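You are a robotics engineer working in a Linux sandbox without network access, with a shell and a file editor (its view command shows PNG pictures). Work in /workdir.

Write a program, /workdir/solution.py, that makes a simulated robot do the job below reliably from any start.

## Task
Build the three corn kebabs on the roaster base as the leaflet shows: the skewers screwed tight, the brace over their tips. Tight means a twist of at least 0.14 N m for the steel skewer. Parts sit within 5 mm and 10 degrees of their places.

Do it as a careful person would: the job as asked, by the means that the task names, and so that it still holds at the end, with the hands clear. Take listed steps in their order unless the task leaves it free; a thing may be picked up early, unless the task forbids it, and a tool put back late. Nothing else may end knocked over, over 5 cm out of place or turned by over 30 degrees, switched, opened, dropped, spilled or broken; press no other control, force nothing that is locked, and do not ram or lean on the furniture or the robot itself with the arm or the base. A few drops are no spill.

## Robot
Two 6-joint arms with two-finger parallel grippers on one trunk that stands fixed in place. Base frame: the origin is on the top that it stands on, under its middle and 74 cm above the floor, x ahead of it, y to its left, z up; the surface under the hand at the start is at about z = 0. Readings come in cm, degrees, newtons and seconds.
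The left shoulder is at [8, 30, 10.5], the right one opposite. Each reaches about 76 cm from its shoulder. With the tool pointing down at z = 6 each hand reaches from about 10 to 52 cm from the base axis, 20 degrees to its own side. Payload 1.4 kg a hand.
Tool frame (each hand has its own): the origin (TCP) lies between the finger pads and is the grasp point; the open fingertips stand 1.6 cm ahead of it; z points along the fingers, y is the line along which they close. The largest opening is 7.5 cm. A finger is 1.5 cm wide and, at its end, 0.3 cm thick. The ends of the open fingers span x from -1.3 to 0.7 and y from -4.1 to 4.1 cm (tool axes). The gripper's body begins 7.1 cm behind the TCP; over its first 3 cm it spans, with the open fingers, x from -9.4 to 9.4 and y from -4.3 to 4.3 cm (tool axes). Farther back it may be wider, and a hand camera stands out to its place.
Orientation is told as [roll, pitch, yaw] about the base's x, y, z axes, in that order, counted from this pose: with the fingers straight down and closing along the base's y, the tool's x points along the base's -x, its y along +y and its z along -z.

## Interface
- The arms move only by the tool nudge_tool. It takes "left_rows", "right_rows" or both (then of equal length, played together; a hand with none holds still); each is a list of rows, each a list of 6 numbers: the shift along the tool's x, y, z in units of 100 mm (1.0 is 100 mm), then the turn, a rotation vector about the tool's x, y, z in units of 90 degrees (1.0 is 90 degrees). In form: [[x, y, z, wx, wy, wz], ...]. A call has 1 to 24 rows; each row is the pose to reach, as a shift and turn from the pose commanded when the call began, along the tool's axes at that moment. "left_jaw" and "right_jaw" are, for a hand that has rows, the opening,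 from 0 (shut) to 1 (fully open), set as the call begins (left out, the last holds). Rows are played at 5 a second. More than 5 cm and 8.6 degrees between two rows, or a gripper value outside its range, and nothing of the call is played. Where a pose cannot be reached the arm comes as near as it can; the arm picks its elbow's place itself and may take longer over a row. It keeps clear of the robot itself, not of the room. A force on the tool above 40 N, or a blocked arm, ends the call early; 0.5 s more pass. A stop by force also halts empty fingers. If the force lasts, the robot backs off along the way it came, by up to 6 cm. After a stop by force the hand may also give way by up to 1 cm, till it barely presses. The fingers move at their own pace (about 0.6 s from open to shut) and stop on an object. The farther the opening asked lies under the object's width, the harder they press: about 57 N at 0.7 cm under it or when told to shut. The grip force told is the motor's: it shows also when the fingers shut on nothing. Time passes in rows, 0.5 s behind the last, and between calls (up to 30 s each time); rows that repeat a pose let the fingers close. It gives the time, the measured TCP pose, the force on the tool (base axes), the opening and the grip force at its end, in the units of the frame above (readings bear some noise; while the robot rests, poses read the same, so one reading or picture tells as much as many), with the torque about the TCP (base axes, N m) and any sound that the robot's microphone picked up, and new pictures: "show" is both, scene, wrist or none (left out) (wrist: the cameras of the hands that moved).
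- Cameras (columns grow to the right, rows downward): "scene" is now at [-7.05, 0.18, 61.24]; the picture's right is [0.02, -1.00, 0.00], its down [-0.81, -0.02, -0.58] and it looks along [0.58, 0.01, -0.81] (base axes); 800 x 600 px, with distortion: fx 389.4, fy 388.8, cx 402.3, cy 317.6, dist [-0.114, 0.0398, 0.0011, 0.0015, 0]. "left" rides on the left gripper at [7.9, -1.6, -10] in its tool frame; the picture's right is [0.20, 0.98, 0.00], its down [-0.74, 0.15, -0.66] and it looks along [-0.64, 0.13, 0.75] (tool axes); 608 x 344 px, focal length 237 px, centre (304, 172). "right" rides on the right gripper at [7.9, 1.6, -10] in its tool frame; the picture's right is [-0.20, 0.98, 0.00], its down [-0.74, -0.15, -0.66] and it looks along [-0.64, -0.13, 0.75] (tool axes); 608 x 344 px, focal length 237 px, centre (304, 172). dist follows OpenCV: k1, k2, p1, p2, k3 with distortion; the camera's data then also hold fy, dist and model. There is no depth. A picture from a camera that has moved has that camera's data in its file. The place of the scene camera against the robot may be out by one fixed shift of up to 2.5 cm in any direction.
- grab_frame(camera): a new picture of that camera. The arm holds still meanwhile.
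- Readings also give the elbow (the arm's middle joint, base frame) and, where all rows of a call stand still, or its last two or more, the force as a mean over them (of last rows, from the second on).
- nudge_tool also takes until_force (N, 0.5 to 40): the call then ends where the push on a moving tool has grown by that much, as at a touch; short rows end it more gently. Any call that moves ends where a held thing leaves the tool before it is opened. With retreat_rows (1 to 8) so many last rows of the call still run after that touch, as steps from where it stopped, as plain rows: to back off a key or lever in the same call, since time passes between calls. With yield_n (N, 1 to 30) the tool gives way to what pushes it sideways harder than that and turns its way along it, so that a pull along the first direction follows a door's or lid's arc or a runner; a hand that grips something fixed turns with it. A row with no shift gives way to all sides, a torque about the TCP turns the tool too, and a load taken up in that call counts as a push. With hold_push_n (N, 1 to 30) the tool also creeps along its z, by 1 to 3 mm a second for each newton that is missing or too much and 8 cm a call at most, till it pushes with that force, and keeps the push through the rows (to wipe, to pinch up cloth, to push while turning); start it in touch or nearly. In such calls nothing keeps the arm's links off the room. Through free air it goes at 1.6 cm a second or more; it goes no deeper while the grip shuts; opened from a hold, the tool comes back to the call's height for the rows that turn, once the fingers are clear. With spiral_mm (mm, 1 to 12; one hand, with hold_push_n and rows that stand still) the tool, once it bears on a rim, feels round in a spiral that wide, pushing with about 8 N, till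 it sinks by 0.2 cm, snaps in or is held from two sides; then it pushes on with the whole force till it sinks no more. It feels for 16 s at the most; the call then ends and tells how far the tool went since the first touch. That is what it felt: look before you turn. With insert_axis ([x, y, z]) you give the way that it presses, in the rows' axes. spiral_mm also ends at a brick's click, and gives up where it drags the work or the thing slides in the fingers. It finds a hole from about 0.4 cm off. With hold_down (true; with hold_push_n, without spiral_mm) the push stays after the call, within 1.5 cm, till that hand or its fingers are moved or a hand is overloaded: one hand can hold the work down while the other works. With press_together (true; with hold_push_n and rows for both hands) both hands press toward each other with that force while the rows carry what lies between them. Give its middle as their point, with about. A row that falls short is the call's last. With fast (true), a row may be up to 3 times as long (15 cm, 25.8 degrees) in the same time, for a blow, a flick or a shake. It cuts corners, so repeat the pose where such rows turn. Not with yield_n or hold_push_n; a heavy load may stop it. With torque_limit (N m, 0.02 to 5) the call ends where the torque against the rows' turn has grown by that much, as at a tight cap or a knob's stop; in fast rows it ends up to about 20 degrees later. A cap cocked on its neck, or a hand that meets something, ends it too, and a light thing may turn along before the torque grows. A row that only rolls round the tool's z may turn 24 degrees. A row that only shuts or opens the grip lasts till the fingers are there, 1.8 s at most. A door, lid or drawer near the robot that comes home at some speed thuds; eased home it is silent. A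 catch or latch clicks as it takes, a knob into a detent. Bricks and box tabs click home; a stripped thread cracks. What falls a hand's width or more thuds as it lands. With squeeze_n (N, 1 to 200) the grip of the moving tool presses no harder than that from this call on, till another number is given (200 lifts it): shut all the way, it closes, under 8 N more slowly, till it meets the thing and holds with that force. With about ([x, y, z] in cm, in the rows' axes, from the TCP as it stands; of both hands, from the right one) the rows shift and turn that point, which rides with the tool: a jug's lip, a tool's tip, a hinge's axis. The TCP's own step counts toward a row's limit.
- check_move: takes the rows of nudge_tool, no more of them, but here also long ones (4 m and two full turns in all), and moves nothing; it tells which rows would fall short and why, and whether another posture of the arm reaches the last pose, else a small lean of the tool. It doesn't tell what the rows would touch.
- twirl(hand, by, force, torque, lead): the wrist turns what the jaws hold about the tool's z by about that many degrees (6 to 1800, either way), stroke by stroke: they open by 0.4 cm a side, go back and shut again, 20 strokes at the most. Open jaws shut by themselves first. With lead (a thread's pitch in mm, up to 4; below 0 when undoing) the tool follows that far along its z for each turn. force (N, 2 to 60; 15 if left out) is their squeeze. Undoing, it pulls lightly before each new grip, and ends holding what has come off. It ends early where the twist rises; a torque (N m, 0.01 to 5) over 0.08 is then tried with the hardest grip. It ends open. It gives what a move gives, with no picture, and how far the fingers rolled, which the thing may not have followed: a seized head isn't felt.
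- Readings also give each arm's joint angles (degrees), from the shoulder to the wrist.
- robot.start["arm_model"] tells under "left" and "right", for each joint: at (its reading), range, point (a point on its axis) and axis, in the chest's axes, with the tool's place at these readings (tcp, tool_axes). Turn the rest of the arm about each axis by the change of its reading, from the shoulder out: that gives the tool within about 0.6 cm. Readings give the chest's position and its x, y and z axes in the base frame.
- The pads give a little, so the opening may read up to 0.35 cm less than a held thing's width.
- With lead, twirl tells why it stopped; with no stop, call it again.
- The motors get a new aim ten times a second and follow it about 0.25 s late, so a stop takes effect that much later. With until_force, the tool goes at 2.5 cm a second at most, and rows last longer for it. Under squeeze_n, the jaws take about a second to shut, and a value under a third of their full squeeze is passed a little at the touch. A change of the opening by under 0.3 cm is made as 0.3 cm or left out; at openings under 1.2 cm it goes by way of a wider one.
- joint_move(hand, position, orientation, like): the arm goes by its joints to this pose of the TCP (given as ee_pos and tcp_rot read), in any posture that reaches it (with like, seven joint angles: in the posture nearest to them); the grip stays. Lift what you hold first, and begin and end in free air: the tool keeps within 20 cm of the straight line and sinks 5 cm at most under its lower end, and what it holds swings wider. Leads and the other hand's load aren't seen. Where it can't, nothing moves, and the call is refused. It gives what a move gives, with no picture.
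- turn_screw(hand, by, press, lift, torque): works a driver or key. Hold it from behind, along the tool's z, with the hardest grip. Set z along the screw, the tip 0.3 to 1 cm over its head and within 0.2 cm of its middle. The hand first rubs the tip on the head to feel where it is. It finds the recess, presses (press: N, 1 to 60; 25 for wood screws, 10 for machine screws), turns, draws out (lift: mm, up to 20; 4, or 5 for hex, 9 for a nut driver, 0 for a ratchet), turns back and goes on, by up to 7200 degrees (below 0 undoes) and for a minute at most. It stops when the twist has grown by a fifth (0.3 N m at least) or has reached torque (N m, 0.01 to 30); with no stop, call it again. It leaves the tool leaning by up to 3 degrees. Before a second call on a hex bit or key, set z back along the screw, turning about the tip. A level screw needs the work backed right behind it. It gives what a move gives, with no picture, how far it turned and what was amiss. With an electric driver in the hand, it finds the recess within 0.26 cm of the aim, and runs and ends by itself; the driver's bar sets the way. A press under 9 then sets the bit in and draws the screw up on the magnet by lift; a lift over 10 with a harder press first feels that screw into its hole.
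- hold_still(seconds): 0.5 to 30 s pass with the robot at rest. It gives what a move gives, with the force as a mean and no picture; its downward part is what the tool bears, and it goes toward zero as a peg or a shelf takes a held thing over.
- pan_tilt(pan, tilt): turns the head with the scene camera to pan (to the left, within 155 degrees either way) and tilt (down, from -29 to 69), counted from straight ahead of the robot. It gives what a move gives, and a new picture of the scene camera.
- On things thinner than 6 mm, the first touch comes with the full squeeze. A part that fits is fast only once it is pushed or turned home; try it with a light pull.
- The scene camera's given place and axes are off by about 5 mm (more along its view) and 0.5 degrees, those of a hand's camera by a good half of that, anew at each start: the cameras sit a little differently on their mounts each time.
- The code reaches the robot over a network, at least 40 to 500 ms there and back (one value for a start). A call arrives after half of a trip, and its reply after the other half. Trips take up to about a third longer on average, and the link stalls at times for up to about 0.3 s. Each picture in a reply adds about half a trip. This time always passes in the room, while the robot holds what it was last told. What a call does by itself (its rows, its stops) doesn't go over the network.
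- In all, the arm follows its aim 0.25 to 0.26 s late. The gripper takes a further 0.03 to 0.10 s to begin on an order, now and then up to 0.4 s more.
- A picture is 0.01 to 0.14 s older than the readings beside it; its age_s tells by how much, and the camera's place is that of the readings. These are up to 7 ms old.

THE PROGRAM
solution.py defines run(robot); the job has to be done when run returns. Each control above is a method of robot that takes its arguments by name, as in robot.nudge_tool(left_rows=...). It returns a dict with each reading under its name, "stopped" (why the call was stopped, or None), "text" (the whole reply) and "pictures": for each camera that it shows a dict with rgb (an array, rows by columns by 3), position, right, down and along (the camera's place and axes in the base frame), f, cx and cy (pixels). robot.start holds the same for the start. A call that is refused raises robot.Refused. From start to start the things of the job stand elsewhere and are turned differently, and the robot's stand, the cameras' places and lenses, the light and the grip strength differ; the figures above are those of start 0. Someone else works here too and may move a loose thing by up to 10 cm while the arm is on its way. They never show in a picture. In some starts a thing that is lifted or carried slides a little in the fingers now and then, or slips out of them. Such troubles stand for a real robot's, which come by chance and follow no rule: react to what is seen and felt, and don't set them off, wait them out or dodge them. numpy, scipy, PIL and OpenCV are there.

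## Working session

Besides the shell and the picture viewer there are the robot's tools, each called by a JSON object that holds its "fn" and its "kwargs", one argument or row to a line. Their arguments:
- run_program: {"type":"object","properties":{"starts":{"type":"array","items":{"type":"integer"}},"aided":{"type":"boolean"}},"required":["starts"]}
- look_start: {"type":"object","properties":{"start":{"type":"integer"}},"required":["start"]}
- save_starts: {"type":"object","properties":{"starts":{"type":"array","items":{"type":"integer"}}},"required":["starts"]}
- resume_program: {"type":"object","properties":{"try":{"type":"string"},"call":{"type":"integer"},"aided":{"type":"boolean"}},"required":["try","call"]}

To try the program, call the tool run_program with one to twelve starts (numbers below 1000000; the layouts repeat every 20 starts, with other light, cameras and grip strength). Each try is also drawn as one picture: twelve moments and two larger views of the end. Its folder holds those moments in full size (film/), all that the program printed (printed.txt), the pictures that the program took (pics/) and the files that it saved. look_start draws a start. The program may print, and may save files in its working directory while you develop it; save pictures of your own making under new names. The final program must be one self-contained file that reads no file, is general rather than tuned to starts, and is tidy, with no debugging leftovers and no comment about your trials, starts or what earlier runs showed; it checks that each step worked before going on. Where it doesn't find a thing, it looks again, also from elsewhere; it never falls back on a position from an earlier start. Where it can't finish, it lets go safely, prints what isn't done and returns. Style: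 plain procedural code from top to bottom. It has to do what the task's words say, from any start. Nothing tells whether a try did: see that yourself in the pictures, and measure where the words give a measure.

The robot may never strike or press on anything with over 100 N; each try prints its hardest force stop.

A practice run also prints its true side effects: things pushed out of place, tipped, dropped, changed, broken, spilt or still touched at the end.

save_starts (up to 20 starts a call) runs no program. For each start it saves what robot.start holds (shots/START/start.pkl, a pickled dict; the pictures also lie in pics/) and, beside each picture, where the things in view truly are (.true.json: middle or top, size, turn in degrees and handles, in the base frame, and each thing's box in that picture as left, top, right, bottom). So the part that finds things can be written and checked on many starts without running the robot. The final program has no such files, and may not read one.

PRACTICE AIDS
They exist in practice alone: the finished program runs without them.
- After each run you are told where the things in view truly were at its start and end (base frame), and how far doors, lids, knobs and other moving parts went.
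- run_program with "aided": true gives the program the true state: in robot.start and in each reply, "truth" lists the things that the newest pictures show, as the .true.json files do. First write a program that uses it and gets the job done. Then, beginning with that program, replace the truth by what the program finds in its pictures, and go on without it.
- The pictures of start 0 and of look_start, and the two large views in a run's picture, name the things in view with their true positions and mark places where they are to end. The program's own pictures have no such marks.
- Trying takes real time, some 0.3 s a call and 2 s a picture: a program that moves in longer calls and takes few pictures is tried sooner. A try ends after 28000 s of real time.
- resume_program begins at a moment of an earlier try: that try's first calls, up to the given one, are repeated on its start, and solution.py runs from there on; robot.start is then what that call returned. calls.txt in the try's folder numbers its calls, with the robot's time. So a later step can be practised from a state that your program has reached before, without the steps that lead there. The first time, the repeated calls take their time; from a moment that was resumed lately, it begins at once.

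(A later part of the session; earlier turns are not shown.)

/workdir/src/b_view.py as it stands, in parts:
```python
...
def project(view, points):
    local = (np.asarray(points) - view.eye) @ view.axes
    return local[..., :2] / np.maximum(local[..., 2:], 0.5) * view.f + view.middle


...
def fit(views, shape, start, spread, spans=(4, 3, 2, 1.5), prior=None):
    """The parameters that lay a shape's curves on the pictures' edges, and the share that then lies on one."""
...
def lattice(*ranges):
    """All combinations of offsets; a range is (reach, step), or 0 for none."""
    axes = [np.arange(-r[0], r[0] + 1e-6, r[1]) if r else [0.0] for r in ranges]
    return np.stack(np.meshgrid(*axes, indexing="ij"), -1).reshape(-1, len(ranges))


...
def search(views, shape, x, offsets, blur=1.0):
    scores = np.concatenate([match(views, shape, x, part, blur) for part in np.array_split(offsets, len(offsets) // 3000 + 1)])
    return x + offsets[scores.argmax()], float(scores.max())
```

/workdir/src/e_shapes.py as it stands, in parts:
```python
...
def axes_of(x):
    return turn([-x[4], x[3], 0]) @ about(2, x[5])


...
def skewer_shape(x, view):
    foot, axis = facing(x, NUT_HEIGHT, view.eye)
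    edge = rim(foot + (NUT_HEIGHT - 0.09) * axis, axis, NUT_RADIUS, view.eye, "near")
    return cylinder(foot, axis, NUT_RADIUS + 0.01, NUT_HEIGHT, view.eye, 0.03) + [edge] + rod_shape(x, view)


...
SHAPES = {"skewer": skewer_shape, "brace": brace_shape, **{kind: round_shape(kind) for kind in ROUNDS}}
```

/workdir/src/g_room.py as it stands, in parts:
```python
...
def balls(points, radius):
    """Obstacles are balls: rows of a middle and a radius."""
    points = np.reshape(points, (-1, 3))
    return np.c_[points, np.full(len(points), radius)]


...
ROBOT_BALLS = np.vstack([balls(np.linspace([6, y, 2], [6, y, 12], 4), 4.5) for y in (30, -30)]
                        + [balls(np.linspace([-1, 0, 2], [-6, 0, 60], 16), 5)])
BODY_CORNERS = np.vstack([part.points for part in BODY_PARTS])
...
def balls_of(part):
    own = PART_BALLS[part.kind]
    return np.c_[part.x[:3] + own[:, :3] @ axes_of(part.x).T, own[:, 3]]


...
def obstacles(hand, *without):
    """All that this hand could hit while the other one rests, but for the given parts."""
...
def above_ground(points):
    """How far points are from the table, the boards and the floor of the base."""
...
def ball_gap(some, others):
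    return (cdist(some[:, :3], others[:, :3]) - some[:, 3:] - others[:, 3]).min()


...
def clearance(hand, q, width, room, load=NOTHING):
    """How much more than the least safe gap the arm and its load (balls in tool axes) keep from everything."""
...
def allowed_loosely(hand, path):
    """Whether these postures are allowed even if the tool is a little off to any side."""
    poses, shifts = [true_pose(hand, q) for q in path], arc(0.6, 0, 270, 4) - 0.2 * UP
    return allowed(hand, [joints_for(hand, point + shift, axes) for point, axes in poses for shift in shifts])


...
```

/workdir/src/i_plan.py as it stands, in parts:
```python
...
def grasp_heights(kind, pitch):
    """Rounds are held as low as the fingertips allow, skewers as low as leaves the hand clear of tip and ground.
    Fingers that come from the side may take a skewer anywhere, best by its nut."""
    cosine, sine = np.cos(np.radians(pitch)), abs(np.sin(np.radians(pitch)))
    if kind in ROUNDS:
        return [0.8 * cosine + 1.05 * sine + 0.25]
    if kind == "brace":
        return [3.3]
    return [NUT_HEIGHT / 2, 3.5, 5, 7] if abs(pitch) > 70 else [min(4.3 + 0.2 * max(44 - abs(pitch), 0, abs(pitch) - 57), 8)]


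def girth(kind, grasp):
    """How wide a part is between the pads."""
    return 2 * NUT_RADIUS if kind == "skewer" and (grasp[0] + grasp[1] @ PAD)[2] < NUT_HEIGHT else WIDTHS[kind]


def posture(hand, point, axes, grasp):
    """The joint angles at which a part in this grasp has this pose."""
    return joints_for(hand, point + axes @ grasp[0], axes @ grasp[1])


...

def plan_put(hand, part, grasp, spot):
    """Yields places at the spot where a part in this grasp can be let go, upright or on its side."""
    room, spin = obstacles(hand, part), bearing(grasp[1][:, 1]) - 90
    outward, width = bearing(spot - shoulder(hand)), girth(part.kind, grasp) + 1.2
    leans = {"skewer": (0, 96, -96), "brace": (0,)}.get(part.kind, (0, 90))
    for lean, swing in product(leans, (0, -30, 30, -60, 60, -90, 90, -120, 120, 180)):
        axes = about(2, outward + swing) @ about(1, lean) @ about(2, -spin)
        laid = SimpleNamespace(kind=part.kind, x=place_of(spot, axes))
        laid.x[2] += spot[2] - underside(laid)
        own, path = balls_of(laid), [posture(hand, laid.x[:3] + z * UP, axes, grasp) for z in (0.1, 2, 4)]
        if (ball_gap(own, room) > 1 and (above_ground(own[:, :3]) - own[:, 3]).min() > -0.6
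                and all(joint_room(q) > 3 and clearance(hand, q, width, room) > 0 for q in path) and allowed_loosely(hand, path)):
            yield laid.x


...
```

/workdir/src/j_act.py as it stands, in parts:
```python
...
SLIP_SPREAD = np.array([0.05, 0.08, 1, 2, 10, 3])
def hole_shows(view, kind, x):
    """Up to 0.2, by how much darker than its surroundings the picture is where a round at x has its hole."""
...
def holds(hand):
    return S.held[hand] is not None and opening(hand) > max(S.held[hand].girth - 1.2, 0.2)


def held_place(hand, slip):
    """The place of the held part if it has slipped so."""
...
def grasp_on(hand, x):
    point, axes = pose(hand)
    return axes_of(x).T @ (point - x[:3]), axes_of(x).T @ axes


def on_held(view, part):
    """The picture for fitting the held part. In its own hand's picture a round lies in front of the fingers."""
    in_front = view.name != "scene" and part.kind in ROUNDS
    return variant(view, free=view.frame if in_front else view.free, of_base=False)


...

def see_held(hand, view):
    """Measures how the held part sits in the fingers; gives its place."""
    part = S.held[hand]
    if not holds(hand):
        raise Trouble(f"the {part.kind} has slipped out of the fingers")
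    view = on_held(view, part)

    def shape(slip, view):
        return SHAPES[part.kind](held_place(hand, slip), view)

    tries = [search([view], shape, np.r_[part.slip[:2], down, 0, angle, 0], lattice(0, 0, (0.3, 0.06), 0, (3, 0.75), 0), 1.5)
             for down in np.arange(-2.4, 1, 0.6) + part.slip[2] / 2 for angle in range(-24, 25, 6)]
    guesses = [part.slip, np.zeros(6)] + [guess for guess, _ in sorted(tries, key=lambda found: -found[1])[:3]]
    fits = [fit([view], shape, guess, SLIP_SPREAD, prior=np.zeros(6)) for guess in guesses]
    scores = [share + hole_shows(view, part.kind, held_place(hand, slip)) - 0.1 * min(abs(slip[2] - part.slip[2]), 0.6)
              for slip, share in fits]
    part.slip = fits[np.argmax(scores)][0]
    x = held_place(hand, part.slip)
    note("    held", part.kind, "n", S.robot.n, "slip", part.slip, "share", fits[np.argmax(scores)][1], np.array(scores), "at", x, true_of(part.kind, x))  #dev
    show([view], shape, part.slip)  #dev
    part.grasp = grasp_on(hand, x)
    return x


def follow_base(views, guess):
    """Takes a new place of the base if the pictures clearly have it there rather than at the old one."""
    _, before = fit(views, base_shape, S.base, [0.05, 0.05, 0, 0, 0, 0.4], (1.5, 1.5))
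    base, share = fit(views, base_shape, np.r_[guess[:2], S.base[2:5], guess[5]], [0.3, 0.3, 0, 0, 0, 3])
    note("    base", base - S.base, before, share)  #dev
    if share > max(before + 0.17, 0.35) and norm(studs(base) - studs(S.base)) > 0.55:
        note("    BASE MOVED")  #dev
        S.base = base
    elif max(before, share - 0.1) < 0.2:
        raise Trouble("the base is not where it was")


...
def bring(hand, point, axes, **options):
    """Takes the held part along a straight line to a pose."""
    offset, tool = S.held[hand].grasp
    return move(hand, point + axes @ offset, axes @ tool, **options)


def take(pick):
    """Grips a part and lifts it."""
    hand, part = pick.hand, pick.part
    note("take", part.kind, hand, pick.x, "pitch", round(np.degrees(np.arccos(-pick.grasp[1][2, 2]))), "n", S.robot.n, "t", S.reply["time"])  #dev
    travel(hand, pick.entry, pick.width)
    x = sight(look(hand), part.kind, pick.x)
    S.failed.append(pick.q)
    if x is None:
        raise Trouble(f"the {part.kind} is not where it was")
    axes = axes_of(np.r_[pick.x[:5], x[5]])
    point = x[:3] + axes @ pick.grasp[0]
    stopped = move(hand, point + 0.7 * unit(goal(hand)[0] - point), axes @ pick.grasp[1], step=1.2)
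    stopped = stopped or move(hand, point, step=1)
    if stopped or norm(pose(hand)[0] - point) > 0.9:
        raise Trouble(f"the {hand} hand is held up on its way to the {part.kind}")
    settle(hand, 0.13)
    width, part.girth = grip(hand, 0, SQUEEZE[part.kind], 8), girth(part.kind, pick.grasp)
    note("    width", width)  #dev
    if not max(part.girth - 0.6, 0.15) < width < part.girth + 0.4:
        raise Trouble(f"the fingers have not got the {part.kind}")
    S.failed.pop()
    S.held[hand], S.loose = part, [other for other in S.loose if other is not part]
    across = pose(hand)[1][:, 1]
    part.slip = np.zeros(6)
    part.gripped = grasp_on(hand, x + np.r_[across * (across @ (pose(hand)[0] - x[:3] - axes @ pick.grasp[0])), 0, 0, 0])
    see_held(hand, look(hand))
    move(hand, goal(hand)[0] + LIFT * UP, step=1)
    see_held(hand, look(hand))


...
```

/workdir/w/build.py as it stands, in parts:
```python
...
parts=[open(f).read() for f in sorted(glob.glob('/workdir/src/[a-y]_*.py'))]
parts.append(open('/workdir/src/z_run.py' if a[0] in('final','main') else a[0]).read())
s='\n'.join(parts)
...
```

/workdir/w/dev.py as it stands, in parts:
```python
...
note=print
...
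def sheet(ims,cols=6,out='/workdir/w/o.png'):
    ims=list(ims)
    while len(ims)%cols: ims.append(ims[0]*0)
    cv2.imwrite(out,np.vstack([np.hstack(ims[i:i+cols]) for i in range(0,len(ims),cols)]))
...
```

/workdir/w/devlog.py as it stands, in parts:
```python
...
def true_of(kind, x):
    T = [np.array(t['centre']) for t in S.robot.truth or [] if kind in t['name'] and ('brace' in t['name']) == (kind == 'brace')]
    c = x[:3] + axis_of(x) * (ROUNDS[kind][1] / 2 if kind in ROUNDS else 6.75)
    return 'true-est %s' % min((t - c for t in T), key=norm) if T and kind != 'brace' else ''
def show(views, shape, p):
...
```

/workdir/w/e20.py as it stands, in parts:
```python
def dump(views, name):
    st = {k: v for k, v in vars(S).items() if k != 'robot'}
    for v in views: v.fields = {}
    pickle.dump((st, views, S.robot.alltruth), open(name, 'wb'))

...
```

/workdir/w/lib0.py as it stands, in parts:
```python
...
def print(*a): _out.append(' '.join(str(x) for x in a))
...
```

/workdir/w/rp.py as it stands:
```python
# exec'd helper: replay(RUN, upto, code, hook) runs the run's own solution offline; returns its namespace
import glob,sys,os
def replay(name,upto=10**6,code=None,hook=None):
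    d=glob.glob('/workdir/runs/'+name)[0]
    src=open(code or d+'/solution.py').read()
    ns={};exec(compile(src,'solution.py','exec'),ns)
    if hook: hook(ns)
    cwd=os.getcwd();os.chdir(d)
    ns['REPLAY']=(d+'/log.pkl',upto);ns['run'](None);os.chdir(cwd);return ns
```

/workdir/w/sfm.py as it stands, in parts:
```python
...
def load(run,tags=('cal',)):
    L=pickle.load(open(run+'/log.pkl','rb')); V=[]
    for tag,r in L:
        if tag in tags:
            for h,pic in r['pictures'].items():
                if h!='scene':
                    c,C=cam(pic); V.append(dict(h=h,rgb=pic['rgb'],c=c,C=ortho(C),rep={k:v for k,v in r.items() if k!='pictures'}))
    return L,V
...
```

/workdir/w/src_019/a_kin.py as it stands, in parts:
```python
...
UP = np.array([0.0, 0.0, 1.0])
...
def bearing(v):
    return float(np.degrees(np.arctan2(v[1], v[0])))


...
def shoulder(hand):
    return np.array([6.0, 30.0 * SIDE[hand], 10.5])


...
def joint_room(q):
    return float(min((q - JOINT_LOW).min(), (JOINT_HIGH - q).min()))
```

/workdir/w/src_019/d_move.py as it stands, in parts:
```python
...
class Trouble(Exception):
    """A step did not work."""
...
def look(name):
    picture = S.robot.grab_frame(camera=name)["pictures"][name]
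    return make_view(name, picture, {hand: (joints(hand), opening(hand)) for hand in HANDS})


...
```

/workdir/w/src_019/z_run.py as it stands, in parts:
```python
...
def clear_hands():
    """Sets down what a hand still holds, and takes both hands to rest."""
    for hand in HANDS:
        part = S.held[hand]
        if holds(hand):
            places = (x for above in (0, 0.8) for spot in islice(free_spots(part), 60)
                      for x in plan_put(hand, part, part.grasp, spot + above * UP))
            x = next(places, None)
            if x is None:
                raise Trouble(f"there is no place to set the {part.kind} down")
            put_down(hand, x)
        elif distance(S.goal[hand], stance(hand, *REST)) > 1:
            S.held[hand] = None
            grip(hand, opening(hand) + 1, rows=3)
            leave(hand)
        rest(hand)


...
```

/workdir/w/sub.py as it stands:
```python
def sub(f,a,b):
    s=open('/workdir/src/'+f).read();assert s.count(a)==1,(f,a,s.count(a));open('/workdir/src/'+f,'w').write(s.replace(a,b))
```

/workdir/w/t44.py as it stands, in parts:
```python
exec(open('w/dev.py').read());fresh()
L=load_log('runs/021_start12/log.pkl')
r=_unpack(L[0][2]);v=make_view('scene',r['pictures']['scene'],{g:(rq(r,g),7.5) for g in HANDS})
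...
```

```bash
cd /workdir && cat src/f_find.py src/h_survey.py
```

```text
# ---------------------------------------------------------------- finding the parts

def on_table(points):
    return (points[..., 0] > 5) & (points[..., 0] < 65) & (abs(points[..., 1]) < 72)


def dark_dots(view):
    """The pixels of dark dots as big as a round's hole, with bright all round them."""
    if not hasattr(view, "dots"):
        bright = view.image.max(2).astype(np.float32)
        soft = cv2.GaussianBlur(bright, (0, 0), 1.0 if view.name == "scene" else 1.6)
        low = (soft == cv2.erode(soft, np.ones((5, 5)))) & (bright < 0.7 * cv2.dilate(bright, np.ones((13, 13))) - 5)
        pixels = np.argwhere(low & (view.free > 0))[:, ::-1].astype(float)
        places = at_height(view, pixels, 2.5)
        pixels, places = pixels[on_table(places)], places[on_table(places)]
        star = np.multiply.outer(np.linspace(0.35, 0.9, 6), [heading(a)[:2] for a in range(0, 360, 30)])
        scale = view.f / ((places - view.eye) @ view.axes[:, 2])
        view.dots = pixels
        if len(pixels):
            around = sample(bright, pixels[:, None, None] + scale[:, None, None, None] * star).max(1).min(1)
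            view.dots = pixels[sample(bright, pixels) < 0.68 * around - 5]
    return view.dots


def hole_places(views):
    """Where dark dots of the pictures meet at the height of a round, best first."""
    heights = np.arange(0.3, 4.4, 0.1)
    views = [view for view in views if len(dark_dots(view))]
    if not views:
        return np.zeros((0, 3))
    points = np.vstack([np.stack([at_height(view, view.dots, z) for z in heights], 1) for view in views])
    votes = -0.05 * abs(heights - 2.7)
    for view in views:
        gaps = KDTree(view.dots).query(project(view, points), distance_upper_bound=8)[0]
        votes = votes + np.exp(-0.5 * (gaps / 1.3) ** 2) * (0.5 if view.name == "scene" else 1)
    return peaks(points[np.arange(len(points)), votes.argmax(1)], votes.max(1), 1.2, 1.6, 50)


def peaks(points, scores, apart, least, most):
    """The best points, each some way from the better ones."""
    found = []
    while len(found) < most and scores.max() > least:
        found.append(points[scores.argmax()])
        scores = np.where(np.linalg.norm(points - found[-1], axis=1) < apart, -np.inf, scores)
    return found


def best_turn(views, pivot, curves, turns):
    """With which of the turns about a pivot these curves best lie along edges, and how well."""
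    points, tangents = np.vstack(curves), np.vstack([np.gradient(curve, axis=0) for curve in curves])
    points, tangents = pivot + points @ turns.transpose(0, 2, 1), tangents @ turns.transpose(0, 2, 1)
    scores = lie_along(views, points, tangents, 1.3)
    return turns[scores.argmax()], scores.max()


def has_colour(kind, rgb):
    """Whether these colours are those of the side of such a round."""
    red, green = np.moveaxis(np.log((rgb[..., :2] + 5) / (rgb[..., 1:] + 5)), -1, 0)
    glare = rgb[..., 1] > 235
    if kind == "corn":
        return (red > 0.05 - 0.1 * glare) & (red < 0.36) & (green > 0.5 + 0.5 * red - 0.25 * glare)
    return (red < 0.06) & (green > 0.35) & ~glare if kind == "zucchini" else red > 0.38


def colour_places(views, kind):
    """Where most pictures show the colour of such a round."""
    points = lattice((30, 0.6), (72, 0.6), 0) + [35, 0, 1.7]
    votes, seen = np.zeros(len(points)), np.zeros(len(points))
    for view in views:
        coloured = cv2.blur(has_colour(kind, view.image + np.float32(0)).astype(np.float32), (7, 7))
        visible = shows(view, points)
        votes, seen = votes + visible * sample(coloured, project(view, points)), seen + visible
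    return peaks(points, votes / (seen + 1), 3, 0.3, 12)


def coloured(kind, views, curves):
    """The share of a curve in each picture that has the colour of such a round."""
    hits = np.concatenate([has_colour(kind, sample(view.image, project(view, curve)))[shows(view, curve)]
                           for view, curve in zip(views, curves)])
    return hits.sum() / (len(hits) + 1)


def colour_contrast(views, kind, x):
    """How much more the side of a round at x has its colour than what lies about it."""
    (radius, height), axis = ROUNDS[kind], axis_of(x)
    centre = x[:3] + axis * height / 2
    side = coloured(kind, views, [rim(centre, axis, radius, view.eye, "near")[3:-3] for view in views])
    return side - coloured(kind, views, [rim(centre, unit(view.eye - centre), radius + 1.3, view.eye) for view in views])


def part_at(views, kind, x):
    """Fits a part to the pictures, beginning at the place x. A likeness above 1 tells that it is there."""
    if not views:
        return SimpleNamespace(kind=kind, x=x, merit=0, likeness=0)
    spread = [0.3] * 3 + {"skewer": [2, 2, 0], "brace": [5, 5, 5]}.get(kind, [8, 8, 0])
    x, share = fit(views, SHAPES[kind], x, spread, (3, 2, 1.5, 1.5))
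    if kind not in ROUNDS:
        return SimpleNamespace(kind=kind, x=x, merit=share, likeness=share / 0.5)
    colour = colour_contrast(views, kind, x)
    return SimpleNamespace(kind=kind, x=x, merit=share + colour / 3, likeness=min(share / 0.55, colour / 0.3))


def middle(part):
    return part.x[:3] + axis_of(part.x) * (ROUNDS[part.kind][1] / 2 if part.kind in ROUNDS else 1)


def underside(part):
    radius, height = {"skewer": (NUT_RADIUS, NUT_HEIGHT), "brace": (0, 0), **ROUNDS}[part.kind]
    axis = axis_of(part.x)
    return part.x[2] + min(0, height * axis[2]) - radius * norm(axis[:2])


def level(part):
    """A round that leans by less than a board's edge would make it lean lies flat."""
    if part.kind in ROUNDS and norm(part.x[3:5]) < 11:
        part.x = np.r_[middle(part) - ROUNDS[part.kind][1] / 2 * UP, 0, 0, 0]
    return part


def add_best(parts, guesses):
    """Adds the best of the guesses, if it is good, rests on the table or a board, and nothing else lies there."""
    guesses = [guess for guess in guesses if guess.likeness > 1 and -0.6 < underside(guess) < BOARD + 0.5]
    if guesses:
        best = max(guesses, key=lambda guess: guess.merit)
        if all(norm(middle(best) - middle(part)) > 2.5 for part in parts + built()):
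            parts.append(level(best))


def find_rounds(views, holes, parts):
    """Most rounds show their hole; those that do not are found by their colour."""
    turns = np.array([axes_of(x) for x in lattice(0, 0, 0, (40, 8), (40, 8), 0)])
    for hole in holes:
        near, guesses = nearest_views(views, hole, 6), []
        for kind, (radius, height) in ROUNDS.items():
            axes, score = best_turn(near, hole, [arc(min(radius, 2.15))], turns)
            if score > 0.2:
                guesses.append(part_at(near, kind, place_of(hole - height * axes[:, 2], axes)))
        add_best(parts, guesses)
    offsets = lattice((1.5, 0.25), (1.5, 0.25), (0.75, 0.25), 0, 0, 0)
    leans = np.c_[np.zeros((23, 3)), np.vstack([np.zeros(3), arc(28, 0, 324, 10), arc(90, 0, 165, 12)])]
    for kind, (radius, height) in ROUNDS.items():
        for point in colour_places(views, kind) if missing(parts, kind, 0.85) else []:
            if all(norm(point - middle(part)) > 3.2 for part in parts):
                near = nearest_views(views, point, 6)
                tries = [search(near, SHAPES[kind], x + np.r_[point - axis_of(x) * height / 2, 0, 0, 0], offsets)
                         for x in leans]
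                add_best(parts, [part_at(near, kind, max(tries, key=lambda found: found[1])[0])])


def find_brace(views, holes, parts):
    """Any hole that is not a round's may be one of the brace's three."""
    turns = np.array([axes_of(x) for x in lattice(0, 0, 0, (16, 8), (16, 8), (178, 4))])
    curves, guesses = [curve - [STUD_CIRCLE, 0, PLATE] for curve in BRACE_PLATE], []
    for hole in [hole for hole in holes if all(norm(hole - middle(part)) > 2 for part in parts)][:16]:
        axes, score = best_turn(nearest_views(views, hole, 6), hole, curves, turns)
        if score > 0.12:
            x = place_of(hole - axes @ [STUD_CIRCLE, 0, PLATE], axes)
            guesses.append(part_at(nearest_views(views, x[:3]), "brace", x))
    add_best(parts, guesses)


def find_skewers(views, parts):
    """Skewers that stand show as upright lines in all pictures."""
    feet = lattice((30, 0.3), (66, 0.3), 0) + [35, 0, 0]
    votes, seen = np.zeros(len(feet)), np.zeros(len(feet))
    for view in views:
        visible = shows(view, feet + 5 * UP)
        if visible.any():
            votes[visible] += lie_along([view], feet[visible, None] + np.outer([4.5, 7, 9.5, 12], UP), UP, 2)
        seen += visible
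    for foot in peaks(feet, votes / (seen + 3), 2, 0.12, 10):
        near = nearest_views(views, foot + 4 * UP)
        x, _ = search(near, rod_shape, np.r_[foot, 0, 0, 0], lattice((0.5, 0.1), (0.5, 0.1), 0, 0, 0, 0))
        add_best(parts, [part_at(near, "skewer", np.r_[x[:2], height, 0, 0, 0]) for height in (0, BOARD)])


def thin_lines(view):
    """The picture with nothing left in it but thin lines and specks."""
    bright, dark = (cv2.morphologyEx(view.image, kind, np.ones((9, 9))) for kind in (cv2.MORPH_TOPHAT, cv2.MORPH_BLACKHAT))
    return variant(view, image=np.maximum(bright, dark))


def low_lines(views):
    """The middles and directions of thin straight things just above the table, best first.
    The ends of each straight edge in a picture are put at the heights at which the other pictures agree."""
    heights = (lattice((1.2, 0.3), (1.2, 0.3), 0) + 1.6)[:, :2]
    pieces = []
    for view in views:
        found = cv2.createLineSegmentDetector().detect(cv2.cvtColor(view.image, cv2.COLOR_RGB2GRAY))[0]
        for pixels in np.reshape(() if found is None else found, (-1, 2, 2)):
            ends = at_height(view, pixels, 1.6)
            if 4 < norm(ends[1] - ends[0]) < 12 and on_table(ends).all() and shows(view, ends).all():
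                pieces.append(at_height(view, pixels, heights[..., None]))
    if not pieces:
        return []
    starts, ends = np.moveaxis(pieces, 2, 0)
    votes, seen = np.zeros(starts.shape[:2]), np.zeros(len(starts))
    for view in views:
        visible = shows(view, (starts + ends).mean(1) / 2)
        if visible.any():
            points = np.linspace(starts[visible], ends[visible], 6, axis=2)
            votes[visible] += lie_along([thin_lines(view)], points, unit(ends - starts)[visible, :, None], 1.5)
        seen += visible
    best = np.arange(len(votes)), votes.argmax(1)
    directions = unit(ends - starts)[best]
    lines = np.c_[(starts + ends)[best] / 2, 5 * directions * np.sign(directions[:, 1:2])]
    return [(line[:3], line[3:] / 5) for line in peaks(lines, votes[best] / (seen + 3), 2.5, 0.15, 24)]


def find_fallen(views, parts):
    """Skewers that lie are thin lines with a nut at one end."""
    guesses = []
    for point, direction in low_lines(views):
        near, slides = nearest_views(views, point), np.outer(np.arange(-0.75, 0.8, 0.15), np.r_[direction, 0, 0, 0])
        tries = [search(near, skewer_shape, place_along(point - back * axis, axis), slides, 1.5)
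                 for axis in (direction, -direction) for back in np.arange(4, 12, 1.5)]
        for x, _ in sorted(tries, key=lambda found: -found[1])[:2]:
            x, _ = search(near, skewer_shape, x, lattice(*[(0.45, 0.15)] * 3, (3, 3), (3, 3), 0), 1.5)
            guesses.append(part_at(near, "skewer", x))
    S.gl = guesses  #dev
    for guess in sorted(guesses, key=lambda guess: -guess.merit):
        if missing(parts, "skewer", guess.merit):
            add_best(parts, [guess])


def wanted(kind):
    """How many parts of this kind the job still needs."""
    return (1 if kind == "brace" else 3 * ("skewer", *LAYERS).count(kind)) - sum(stack.count(kind) for stack in S.stacks)


def missing(parts, kind, merit):
    """Whether too few of these parts are better than this."""
    return sum(part.kind == kind and part.merit > merit for part in parts) < wanted(kind)


def find_parts(views):
    """The loose parts: of all that looks like one, as many of the best as the job still needs."""
    parts, holes = [], hole_places(views)
    find_skewers(views, parts)
    find_rounds(views, holes, parts)
    find_brace(views, holes, parts)
    for known in S.loose:
        add_best(parts, [part_at(nearest_views(views, middle(known), 6), known.kind, known.x)])
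    if missing(parts, "skewer", 0.6):
        find_fallen(views, parts)
    parts.sort(key=lambda part: -part.merit)
    S.cands = parts  #dev
    return [part for kind in SHAPES for part in [part for part in parts if part.kind == kind][:wanted(kind)]]


def find_base(views):
    """The big dark dish, or None."""
    middles, ring = lattice((22, 0.8), (36, 0.8), 0) + [36, 0, RIM_TOP], arc(9.7)
    scores = lie_along(views, middles[:, None] + ring, np.cross(UP, ring), 2.5)
    guesses = []
    for point in peaks(middles, scores, 4, 0, 3):
        near = nearest_views(views, point, 10)
        x, _ = search(near, lambda x, view: base_shape(x, view)[:2], np.r_[point[:2], np.zeros(4)],
                      lattice((0.8, 0.1), (0.8, 0.1), 0, 0, 0, 0))
        marks = [foot + (np.linspace((stack_top(stack) + 1) * UP, 14.5 * UP, 24) if stack else arc(1.4) + BOSS_TOP * UP)
                 for foot, stack in zip(studs(np.zeros(6)), S.stacks)]
        yaws = np.arange(-60, 60, 1.5) + (0 if S.base is None else S.base[5])
        axes, _ = best_turn(near, x[:3], marks, np.array([about(2, yaw) for yaw in yaws]))
        guesses.append(fit(near, base_shape, place_of(x[:3], axes), [0.3, 0.3, 0.1, 0, 0, 3]))
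    x, share = max(guesses, key=lambda guess: guess[1], default=(None, 0))
    S.share = [g[1] for g in guesses]  #dev
    return x if share > 0.3 else None


def find_leaflet(views):
    """Balls that fill the leaflet, which is the steep plane on which most of the spots above the table lie."""
    spots, chance = S.spots[S.spots[:, 2] > 2], np.random.default_rng(0)
    corners = spots[chance.integers(len(spots), size=(500, 3))]
    normals = unit(np.cross(corners[:, 1] - corners[:, 0], corners[:, 2] - corners[:, 0]))
    on_plane = abs(np.einsum("nij,nj->ni", spots - corners[:, :1], normals)) < 0.3
    spots = spots[on_plane[(on_plane.sum(1) * (abs(abs(normals[:, 2]) - 0.4) < 0.35)).argmax()]]
    normal = np.linalg.svd(spots - spots.mean(0), full_matrices=False)[2][2]
    normal *= np.sign(normal[2])
    across = unit(np.cross(UP, normal))
    slope, spread = np.cross(normal, across), (spots - spots.mean(0)) @ across
    foot = spots.mean(0) - slope * spots[:, 2].mean() / slope[2] + across * (spread.min() + spread.max()) / 2

    def sides(x, view):
        return [foot + (x[0] + side) * across + np.linspace(2 * slope, 28 * slope, 20) for side in (21, -21)]

    x, share = search(views, sides, [0], lattice((5, 0.1)), 1.5)
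    S.leaf = x, share, foot + x * across + 15.3 * slope  #dev
    grid = lattice((20, 2), (16, 2), 0) + [x[0], 16, -1.4]
    return balls(foot + grid @ [across, slope, normal], 2.0)


def find_board(views, side):
    """The middle, yaw and half sides of the cutting board on this side of the base."""
    sizes = np.array([13.0, 12.0])
    corners = np.array([[1, 1], [-1, 1], [-1, -1], [1, -1], [1, 1]])

    def shape(x, view=None):
        points = np.c_[corners * x[3:5], np.zeros(5)] @ about(2, x[2]).T + [x[0], x[1], BOARD]
        return [np.linspace(a, b, 18)[1:-1] for a, b in zip(points, points[1:])]

    middles = lattice((12, 1), (12, 1), 0) + S.base[:3] + [0, 27 * side, 0]
    near, scores = nearest_views(views, middles.mean(0), 10), []
    for yaw in range(-20, 21, 4):
        curves = shape(np.r_[0, 0, yaw, sizes])
        tangents = np.vstack([np.gradient(curve, axis=0) for curve in curves])
        scores.append(lie_along(near, middles[:, None] + np.vstack(curves), tangents, 4))
    yaw, best = np.unravel_index(np.argmax(scores), np.shape(scores))
    x, _ = search(near, shape, np.r_[middles[best, :2], 4 * yaw - 20, sizes], lattice(*[(1, 0.5)] * 2, (3, 1), *[(1, 0.5)] * 2), 2.5)
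    x, share = fit(near, shape, x, [0.5, 0.5, 2, 0.3, 0.3], (6, 4, 3, 2))
    S.share = share  #dev
    return x


def map_table(views):
    """Finds all that stands on the table; tells whether the base is among it."""
    S.base = find_base(views)
    if S.base is None:
        return False
    S.loose = find_parts(views)
    S.boards = [find_board(views, side) for side in (1, -1)]
    pins = balls([part.x[:3] for part in S.loose if part.kind == "skewer"], 0.7)
    known = np.vstack([find_leaflet([view for view in views if view.name == "scene"]), pins])
    spots = S.spots[S.spots[:, 2] > 1.7]
    explained = np.vstack([known, base_balls()] + [balls_of(part) for part in S.loose])
    spots = spots[(cdist(spots, explained[:, :3]) - explained[:, 3]).min(1) > 2]
    S.fixed = np.vstack([known, balls(spots[(cdist(spots, spots) < 4).sum(1) > 3], 1.8)])
    return True

# ---------------------------------------------------------------- looking over the table

# Where a hand looks from: bearing (inward) and distance from its foot, height, yaw (inward) and pitch.
REST = (-10, 24, 20, 0, 20)
SURVEY = [(-35, 24, 16, 0, 0), (-35, 34, 20, 10, 22), (-20, 26, 17, -70, 10), (-15, 16, 12.5, 0, -15),
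          (0, 23, 16.5, 0, 0), (0, 33, 20, 0, 20), (15, 37, 20.5, -40, 30), (10, 25, 17, 80, 15),
          (25, 42, 20.5, 20, 35), (30, 30, 26, -20, 30), (42, 40, 20, -25, 32), (47, 33, 18.5, 30, 18),
          (35, 25, 16, -60, 0), (50, 17, 12.5, 10, -12)]


def stance(hand, swing, distance, height, yaw, pitch):
    swing, yaw = -SIDE[hand] * swing, -SIDE[hand] * yaw
    point = shoulder(hand) * [1, 1, 0] + distance * heading(swing) + height * UP
    return joints_for(hand, point, tool_axes(swing + yaw, pitch), USUAL_FAULT)


def rising(hand, point, axes, height):
    """A path straight up; the fingers swing outward as far as the wrist needs it."""
    path, outward = [], bearing(point - shoulder(hand))
    for z in np.linspace(point[2], height, int(abs(height - point[2])) + 2)[1:]:
        for _ in range(40):
            q = joints_for(hand, np.r_[point[:2], z], axes)
            if q[3] < JOINT_HIGH[3] - 2:
                break
            axes = turn(2 * heading(outward - 90)) @ axes
        path.append(q)
    return path


def survey():
    """Pictures from many postures of both arms, and from the head with the arms here and there."""
    for hand in HANDS:
        follow(hand, rising(hand, *goal(hand), 20), step=2.5)
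        follow(hand, [stance(hand, *REST)])
        anchor(hand)
    views = [look("scene")]
    for hand in HANDS:
        for number, place in enumerate(SURVEY + [REST]):
            follow(hand, [stance(hand, *place)], step=4.5)
            views.append(look(hand))
            if number in (1, 12):
                views.append(look("scene"))
    return views


def survey_again():
    """Pictures from new postures near the first ones, as far as they are clear of what now stands on the table."""
    views = [look("scene")]
    for hand in HANDS:
        room = obstacles(hand)
        for place in SURVEY:
            postures = (stance(hand, *S.chance.normal(place, [3, 1.5, 1, 12, 3])) for _ in range(12))
            for q in islice((q for q in postures if joint_room(q) > 2 and clearance(hand, q, FULL_OPEN, room) > 1.5
                             and allowed(hand, [q])), 1):
                travel(hand, q, FULL_OPEN)
                views.append(look(hand))
        rest(hand)
    return views
```

```bash
cd /workdir && cp -r src w/src_021 && cat > w/t45.py <<'E'
exec(open('w/rp.py').read())
import pickle,sys
k,ns_=sys.argv[1],[int(a) for a in sys.argv[2:]]
def hook(ns):
    old=ns['see_held']
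    def see_held(hand,view):
        S=ns['S']
        if S.robot.n in ns_:
            st={a:b for a,b in vars(S).items() if a!='robot'}
            pickle.dump((st,hand,view,S.robot.truth),open('/workdir/w/cal/D%s_%d.pkl'%(k,S.robot.n),'wb'))
        return old(hand,view)
    ns['see_held']=see_held
ns=replay('021_start'+k,max(ns_),hook=hook)
print(ns['NOTES'][-3:])
E
(python3 w/t45.py 12 88 & python3 w/t45.py 7 189 309; wait; python3 w/t45.py 1 92 & python3 w/t45.py 8 316; wait) 2>&1 | cut -c1-200; ls w/cal/D*
```

```text
['    held skewer n 88 slip [ 0.    0.   -0.21 -0.05 25.46  0.03] share 0.325 [0.17 0.21 0.27 0.27 0.29] at [22.91 -7.25  5.33  8.77 16.63 43.34] true-est [-0.42 -1.18 -4.92]', 'replay end', 'cpu 45.6
['    held skewer n 309 slip [-0.01 -0.12 -2.62 -0.79 10.11  0.1 ] share 0.416 [0.34 0.33 0.36 0.32 0.27] at [22.11 -7.12  1.66  3.38  7.09 65.52] true-est [-0.61 -0.82 -1.55]', 'replay end', 'cpu 86.
['    held skewer n 92 slip [ 0.   -0.01  0.15  1.92 23.9  -0.88] share 0.355 [0.17 0.19 0.34 0.18 0.17] at [20.22  6.7   6.21  8.84 20.8  37.47] true-est [-0.74 -2.49 -5.64]', 'replay end', 'cpu 49.5
['    held skewer n 316 slip [-0.    0.04  0.88 -0.94 17.32  0.29] share 0.459 [0.17 0.22 0.4  0.13 0.19] at [22.26 -0.48  5.74  4.72 12.7  71.58] true-est [11.69  4.1  -4.  ]', 'replay end', 'cpu 92.
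w/cal/D12_88.pkl
w/cal/D1_92.pkl
w/cal/D7_189.pkl
w/cal/D7_309.pkl
w/cal/D8_316.pkl
```

```bash
cd /workdir && python3 - <<'E'
exec(open('w/sub.py').read())
s=open('src/j_act.py').read()
a=s.index('def see_held(hand, view):');b=s.index('def follow_base(')
s=s[:a]+'''def fit_slip(hand, view, slides):
    """The slip that best fits a picture if the part has slid by about one of these lengths, and the share that fits."""
    part = S.held[hand]

    def shape(slip, view):
        return SHAPES[part.kind](held_place(hand, slip), view)

    tries = [search([view], shape, np.r_[part.slip[:2], slide, 0, angle, 0], lattice(0, 0, (0.3, 0.06), 0, (3, 0.75), 0), 1.5)
             for slide in slides for angle in range(-24, 25, 6)]
    guesses = [part.slip, np.zeros(6)] + [guess for guess, _ in sorted(tries, key=lambda found: -found[1])[:3]]
    fits = [fit([view], shape, guess, SLIP_SPREAD, prior=np.zeros(6)) for guess in guesses]
    scores = [share + hole_shows(view, part.kind, held_place(hand, slip)) - 0.1 * min(abs(slip[2] - part.slip[2]), 0.6)
              for slip, share in fits]
    show([view], shape, fits[np.argmax(scores)][0])  #dev
    return fits[np.argmax(scores)]


def see_held(hand, view):
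    """Measures how the held part sits in the fingers; gives its place. A skewer can slide a long way."""
    part = S.held[hand]
    if not holds(hand):
        raise Trouble(f"the {part.kind} has slipped out of the fingers")
    view = on_held(view, part)
    fits = [fit_slip(hand, view, np.arange(-2.4, 1, 0.6) + part.slip[2] / 2)]
    if part.kind == "skewer" and fits[0][1] < 0.5:
        fits.append(fit_slip(hand, view, np.arange(-9, -2, 0.6)))
    part.slip = max(fits, key=lambda found: found[1])[0]
    x = held_place(hand, part.slip)
    note("    held", part.kind, "n", S.robot.n, "slip", part.slip, "share", max(f[1] for f in fits), "at", x, true_of(part.kind, x))  #dev
    part.grasp = grasp_on(hand, x)
    return x


'''+s[b:]
open('src/j_act.py','w').write(s)
E
cat > w/t46.py <<'E'
exec(open('w/dev.py').read())
ims=[]
for f in sorted(glob.glob('w/cal/D*.pkl')):
    st,hand,view,truth=pickle.load(open(f,'rb'));vars(S).update(st);S.robot=SimpleNamespace(n=f,truth=truth,f=None)
    x=see_held(hand,view)
    im=view.image[...,::-1].copy()
    for u in project(view,np.vstack(skewer_shape(x,view))): cv2.circle(im,(int(u[0]),int(u[1])),1,(255,0,255),-1)
    ims.append(im)
sheet(ims,2)
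E
python3 w/t46.py
```

```text
    held skewer n w/cal/D12_88.pkl slip [-0.01 -0.09 -5.28 -0.03 10.04 -0.1 ] share 0.5714285714285714 at [23.74 -6.68  0.05 -0.36  4.2  43.66] true-est [-0.2  -0.31  0.02]
    held skewer n w/cal/D1_92.pkl slip [ 0.   -0.01  0.15  1.92 23.9  -0.88] share 0.35485972676958355 at [20.22  6.7   6.21  8.84 20.8  37.47] true-est [-0.74 -2.49 -5.64]
    held skewer n w/cal/D7_189.pkl slip [-0.01 -0.11 -4.15 -2.08 -5.59 -0.62] share 0.6316512516566686 at [23.74 -5.28  0.33 -7.09 -4.53 54.7 ] true-est [-0.6  -0.88 -0.21]
    held skewer n w/cal/D7_309.pkl slip [-0.01 -0.12 -4.41 -0.91  7.05  0.03] share 0.7133260454450335 at [22.3  -6.95 -0.16  1.55  4.64 65.46] true-est [-0.58 -0.7   0.24]
    held skewer n w/cal/D8_316.pkl slip [-0.02 -0.1  -5.08 -0.72  7.05  0.09] share 0.5789228959517045 at [22.68 -0.34 -0.31  0.05  3.56 71.49] true-est [11.82  5.02  1.88]
```

View /workdir/w/o.png

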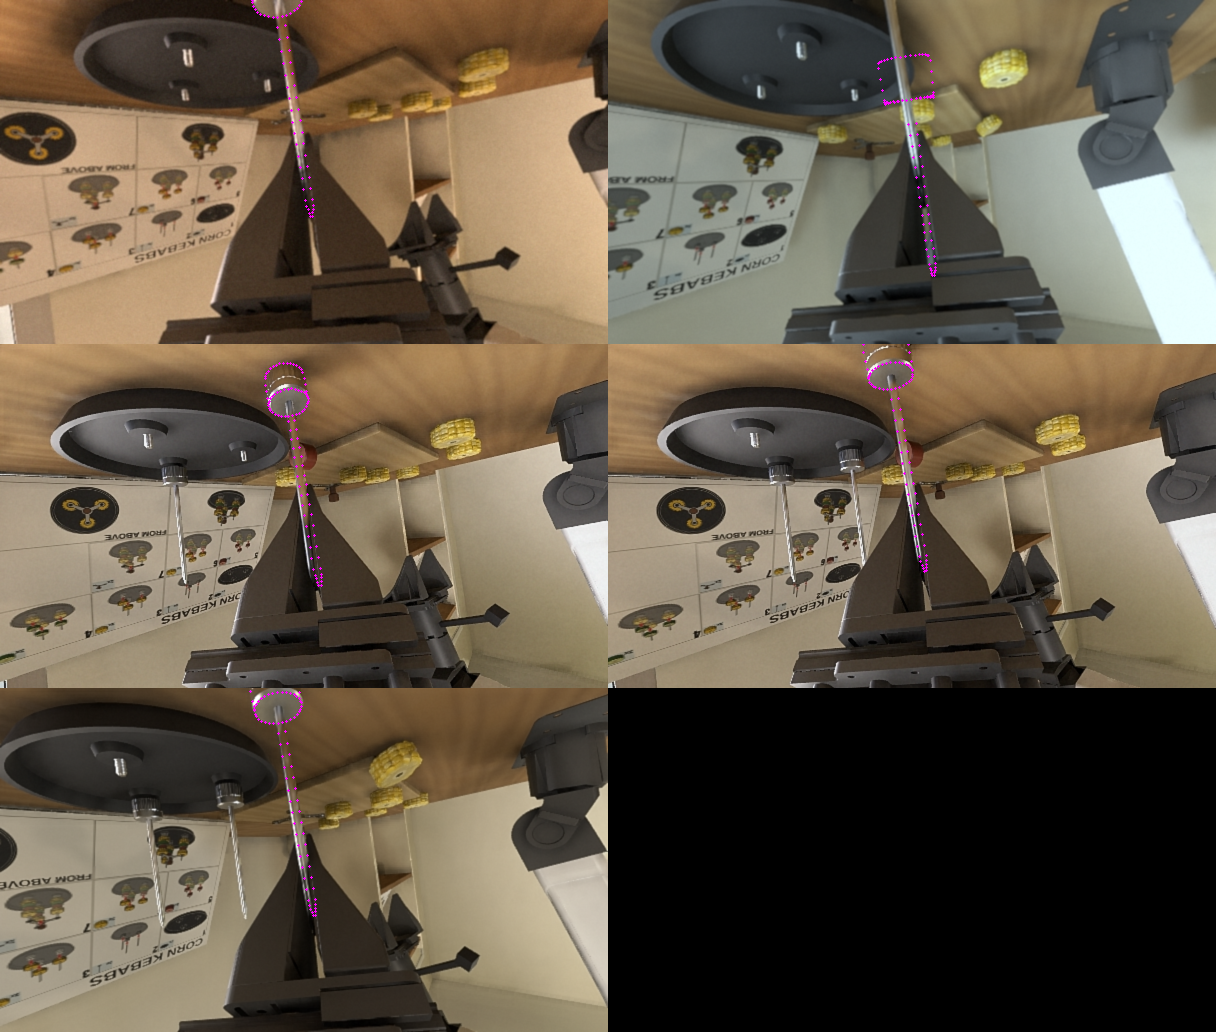

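```bash
cd /workdir && python3 - <<'E'
exec(open('w/sub.py').read())
sub('i_plan.py','''def plan_put(hand, part, grasp, spot):
    """Yields places at the spot where a part in this grasp can be let go, upright or on its side."""
    room, spin = obstacles(hand, part), bearing(grasp[1][:, 1]) - 90
    outward, width = bearing(spot - shoulder(hand)), girth(part.kind, grasp) + 1.2
''','''def can_put(hand, part, grasp, x, room, margin):
    """Whether the hand has room to lower a part in this grasp to the place x and to let it go."""
    width, path = girth(part.kind, grasp) + 1.2, [posture(hand, x[:3] + z * UP, axes_of(x), grasp) for z in (0.1, 2, 4)]
    return (all(joint_room(q) > 3 + 5 * margin and clearance(hand, q, width, room) > margin for q in path)
            and allowed_loosely(hand, path))


def plan_put(hand, part, grasp, spot):
    """Yields places at the spot where a part in this grasp can be let go, upright or on its side."""
    room, spin, outward = obstacles(hand, part), bearing(grasp[1][:, 1]) - 90, bearing(spot - shoulder(hand))
''')
sub('i_plan.py','''        own, path = balls_of(laid), [posture(hand, laid.x[:3] + z * UP, axes, grasp) for z in (0.1, 2, 4)]
        if (ball_gap(own, room) > 1 and (above_ground(own[:, :3]) - own[:, 3]).min() > -0.6
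                and all(joint_room(q) > 3 and clearance(hand, q, width, room) > 0 for q in path) and allowed_loosely(hand, path)):
''','''        own = balls_of(laid)
        if (ball_gap(own, room) > 1 and (above_ground(own[:, :3]) - own[:, 3]).min() > -0.6
                and can_put(hand, part, grasp, laid.x, room, 0)):
''')
sub('i_plan.py','abs(pitch) - 57), 8)]','abs(pitch) - 50), 8)]')
sub('j_act.py','''    see_held(hand, look(hand))
    bring(hand, x[:3] + 0.6 * UP''','''    see_held(hand, look(hand))
    if not can_put(hand, part, part.grasp, x, obstacles(hand), -0.4):
        raise Trouble(f"the {part.kind} has slid in the fingers")
    bring(hand, x[:3] + 0.6 * UP''')
sub('z_run.py','''        if holds(hand):
            places''','''        if holds(hand):
            see_held(hand, look(hand))
            places''')
sub('g_room.py','''                        + [balls(np.linspace([-1, 0, 2]''','''                        + [balls(np.linspace([6, y - 8, -2], [6, y + 8, -2], 5), 4.2) for y in (30, -30)]
                        + [balls(np.linspace([-1, 0, 2]''')
E
cat w/p1.py; cat w/p2.py
```

```text
exec(open('w/dev.py').read())
def setup(k):
    S.fault,S.base,S.loose,S.boards,S.fixed=pickle.load(open('w/cal/M%d.pkl'%k,'rb'))
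    S.stacks=[[],[],[]];S.failed=[];S.chance=np.random.default_rng(0);S.held={h:None for h in HANDS};S.goal={h:stance(h,*REST) for h in HANDS}
allowed=lambda h,p:True
def rm(p): S.loose=[q for q in S.loose if q is not p]
def carry(kind,site):
    t0=time.process_time()
    c=sorted([p for p in S.loose if p.kind==kind],key=lambda p:norm(p.x[:3]-S.base[:3]))
    for p in c:
        pk=plan_direct(p,site)
        if pk: break
    if not pk:
        for p in c:
            r=plan_relay(p,site)
            if r: break
        if not r:
            print('   ',kind,'NO PLAN',[p.x for p in c]);rm(c[0]);return None
        print('   ',kind,'relay',r[0].hand,p.x,'->',r[1]);p.x=r[1];pk=plan_direct(p,site)
    t1=time.process_time()
    h=pk.hand;rest=S.goal[h]
    try:
        n1=len(route(h,rest,pk.entry,pk.width,NOTHING))
    except Trouble as e: n1='NOWAY'
    rm(p)
    m=plan_mount(h,kind,pk.grasp,site)
    up=posture(h,pk.x[:3]+2.5*UP,axes_of(pk.x),pk.grasp);hov=posture(h,site.top+3*UP,m.axes,pk.grasp)
    if joint_room(hov)<2: hov=posture(h,site.top+HOVER*UP,m.axes,pk.grasp);print('    lowhover')
    try:
        n2=len(route(h,up,hov,WIDTHS[kind],load_of(SimpleNamespace(kind=kind,grasp=pk.grasp))))
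    except Trouble as e: n2='NOWAY'
    pitch=np.degrees(np.arccos(-pk.grasp[1][2,2]))
    print('   ',kind,h,p.x[:5],'pitch %.0f'%pitch,'w %.1f'%(pk.width-WIDTHS[kind]),'slide %.1f'%(m.low-site.seat),'yaw %.0f'%wrap(bearing(-(m.axes@pk.grasp[1])[:,0])),'routes',n1,n2,'cpu %.1f %.1f'%(t1-t0,time.process_time()-t1))
    return m
if __name__=='__main__':
  for k in map(int,sys.argv[1:]):
    setup(k);print('start',k,S.base)
    order=sorted(range(3),key=lambda i:-norm(studs(S.base)[i]-shoulder('right')))
    sk=[]
    for i in order:
        site=site_for("skewer",i);carry("skewer",site)
        s=seat('skewer',i,[])[:3];S.stacks[i]=['skewer']
        t0=time.process_time()
        a=plan_strokes(s,11,(0,15,30),0.4,40);b=plan_strokes(s,1.55,(-22,-30),2.48,20)
        f=lambda a:a and (a.hand,len(a.yaws)*5-5,int(a.yaws[0]))
        def rr(a,w):
            try: return len(route(a.hand,S.goal[a.hand],a.entry,w,NOTHING))
            except Exception: return 'NOWAY'
        print('      spin',f(a),'tight',f(b),rr(a,2.2),rr(b,4),'cpu %.1f'%(time.process_time()-t0))
    for kind in LAYERS:
        for i in order:
            carry(kind,site_for(kind,i));S.stacks[i].append(kind)
    carry('brace',site_for("brace",0))
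    sys.stdout.flush()
import sys
args=sys.argv[1:];__name__='x'
exec(open('w/p1.py').read())
def floor(p):
    p=np.atleast_2d(p).copy();p[:,2]=0
    r=np.linalg.norm(p[:,:2]-S.base[:2],axis=1);h=np.where(r<9.95,np.where(r>9.4,1.8,.55),0.)
    for s in studs(S.base): h=np.where(np.linalg.norm(p[:,:2]-s[:2],axis=1)<1.4,1.27,h)
    for x in S.boards: h=np.where((abs((p-[x[0],x[1],0])@about(2,x[2]))[:,:2]<x[3:5]).all(1),1.2,h)
    return h
def drop(rng,src):
    while True:
        c=src+(S.base[:3]-src)*rng.uniform(0,1)+rng.normal(0,3,3);c[2]=0
        yaw=bearing(S.base[:3]-src)+rng.normal(0,45) if rng.random()<.6 else rng.uniform(0,360)
        f=floor(c+arc(1.2,0,315,8))
        if f.min()!=f.max(): continue
        c[2]=f[0]+1.3;s=np.arange(1,11.6,.2)
        t=np.degrees(np.arctan(((floor(c+s[:,None]*heading(yaw))+np.where(s>11,.1,.2)-c[2])/s).max()))
        if t>15: continue
        ax=heading(yaw)*np.cos(np.radians(t))+UP*np.sin(np.radians(t))
        p=SimpleNamespace(kind='skewer',x=place_along(c-1.9*ax,ax))
        o=np.vstack([S.fixed]+[balls_of(q) for q in S.loose+built()]);b=balls_of(p)
        if (cdist(b[:,:3],o[:,:3])-b[:,3:]-o[:,3]).min()>0: return p,yaw,f[0]
if 1:
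  for k in map(int,args):
    rng=np.random.default_rng(k)
    for n in range(3):
        setup(k);order=sorted(range(3),key=lambda i:-norm(studs(S.base)[i]-shoulder('right')))
        sk=sorted([p for p in S.loose if p.kind=='skewer'],key=lambda p:norm(p.x[:3]-S.base[:3]))
        for i in range(n): S.stacks[order[i]]=['skewer'];rm(sk[i])
        rm(sk[n]);p,yaw,f=drop(rng,sk[n].x[:3]);S.loose.append(p);site=site_for('skewer',order[n])
        t0=time.process_time()
        av={}
        t1=time.process_time();r=plan_relay(p,site) or plan_rescue(p,site)
        print(k,n,(p.x[:2]-S.base[:2]).round(),'yaw %.0f floor %.1f tilt %.0f'%(wrap(yaw),f,norm(p.x[3:5])),' '.join('%d%s'%i for i in av.items() if i[1]),'=>',r and (r[0].hand,round(np.degrees(np.arccos(-r[0].grasp[1][2,2]))),r[1][:5].round()),'cpu %.0f'%(time.process_time()-t1),flush=True)
```

```bash
cd /workdir && (timeout 560 python3 w/p1.py 0 1 2 4 5 6 7 8 9 10 > w/a1.txt 2>&1 & timeout 560 python3 w/p1.py 11 12 13 14 15 16 17 18 19 > w/a2.txt 2>&1; wait); grep -E "^start|NO ?PLAN|NOWAY|relay|None|Error|lowhover" w/a1.txt w/a2.txt | cut -c10-150 | awk '/^start/{printf "%s ", $2; next} {print "\n" $0}'; cat w/a1.txt w/a2.txt | grep -E "corn|zucc|saus" | grep -o "pitch [0-9]*" | sort | uniq -c
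```

```text
0 
    corn relay left [15.34 30.5   0.08  0.    0.    0.  ] -> [  16.      0.      0.      0.      0.   -111.57]
1 
    lowhover
2 4 5 
    lowhover
6 7 
    lowhover

    sausage relay right [32.56  4.41  1.59 -3.4  89.88  0.  ] -> [ 22.    -6.     1.53  49.92  74.88 -33.69]

    lowhover
8 9 
    lowhover

    lowhover
10 11 
    lowhover
12 
    lowhover

    lowhover

    lowhover
13 
    lowhover
14 
    lowhover
15 
    lowhover

    lowhover

    lowhover
16 17 18 
    lowhover

    lowhover

    corn relay left [13.94 37.07 -0.1   0.    0.    0.  ] -> [  16.      8.      0.      0.      0.   -155.56]
19 
    lowhover

    lowhover
      1 pitch 20
      1 pitch 25
    215 pitch 30
      5 pitch 35
      2 pitch 40
      2 pitch 44
      1 pitch 57
      1 pitch 65
```

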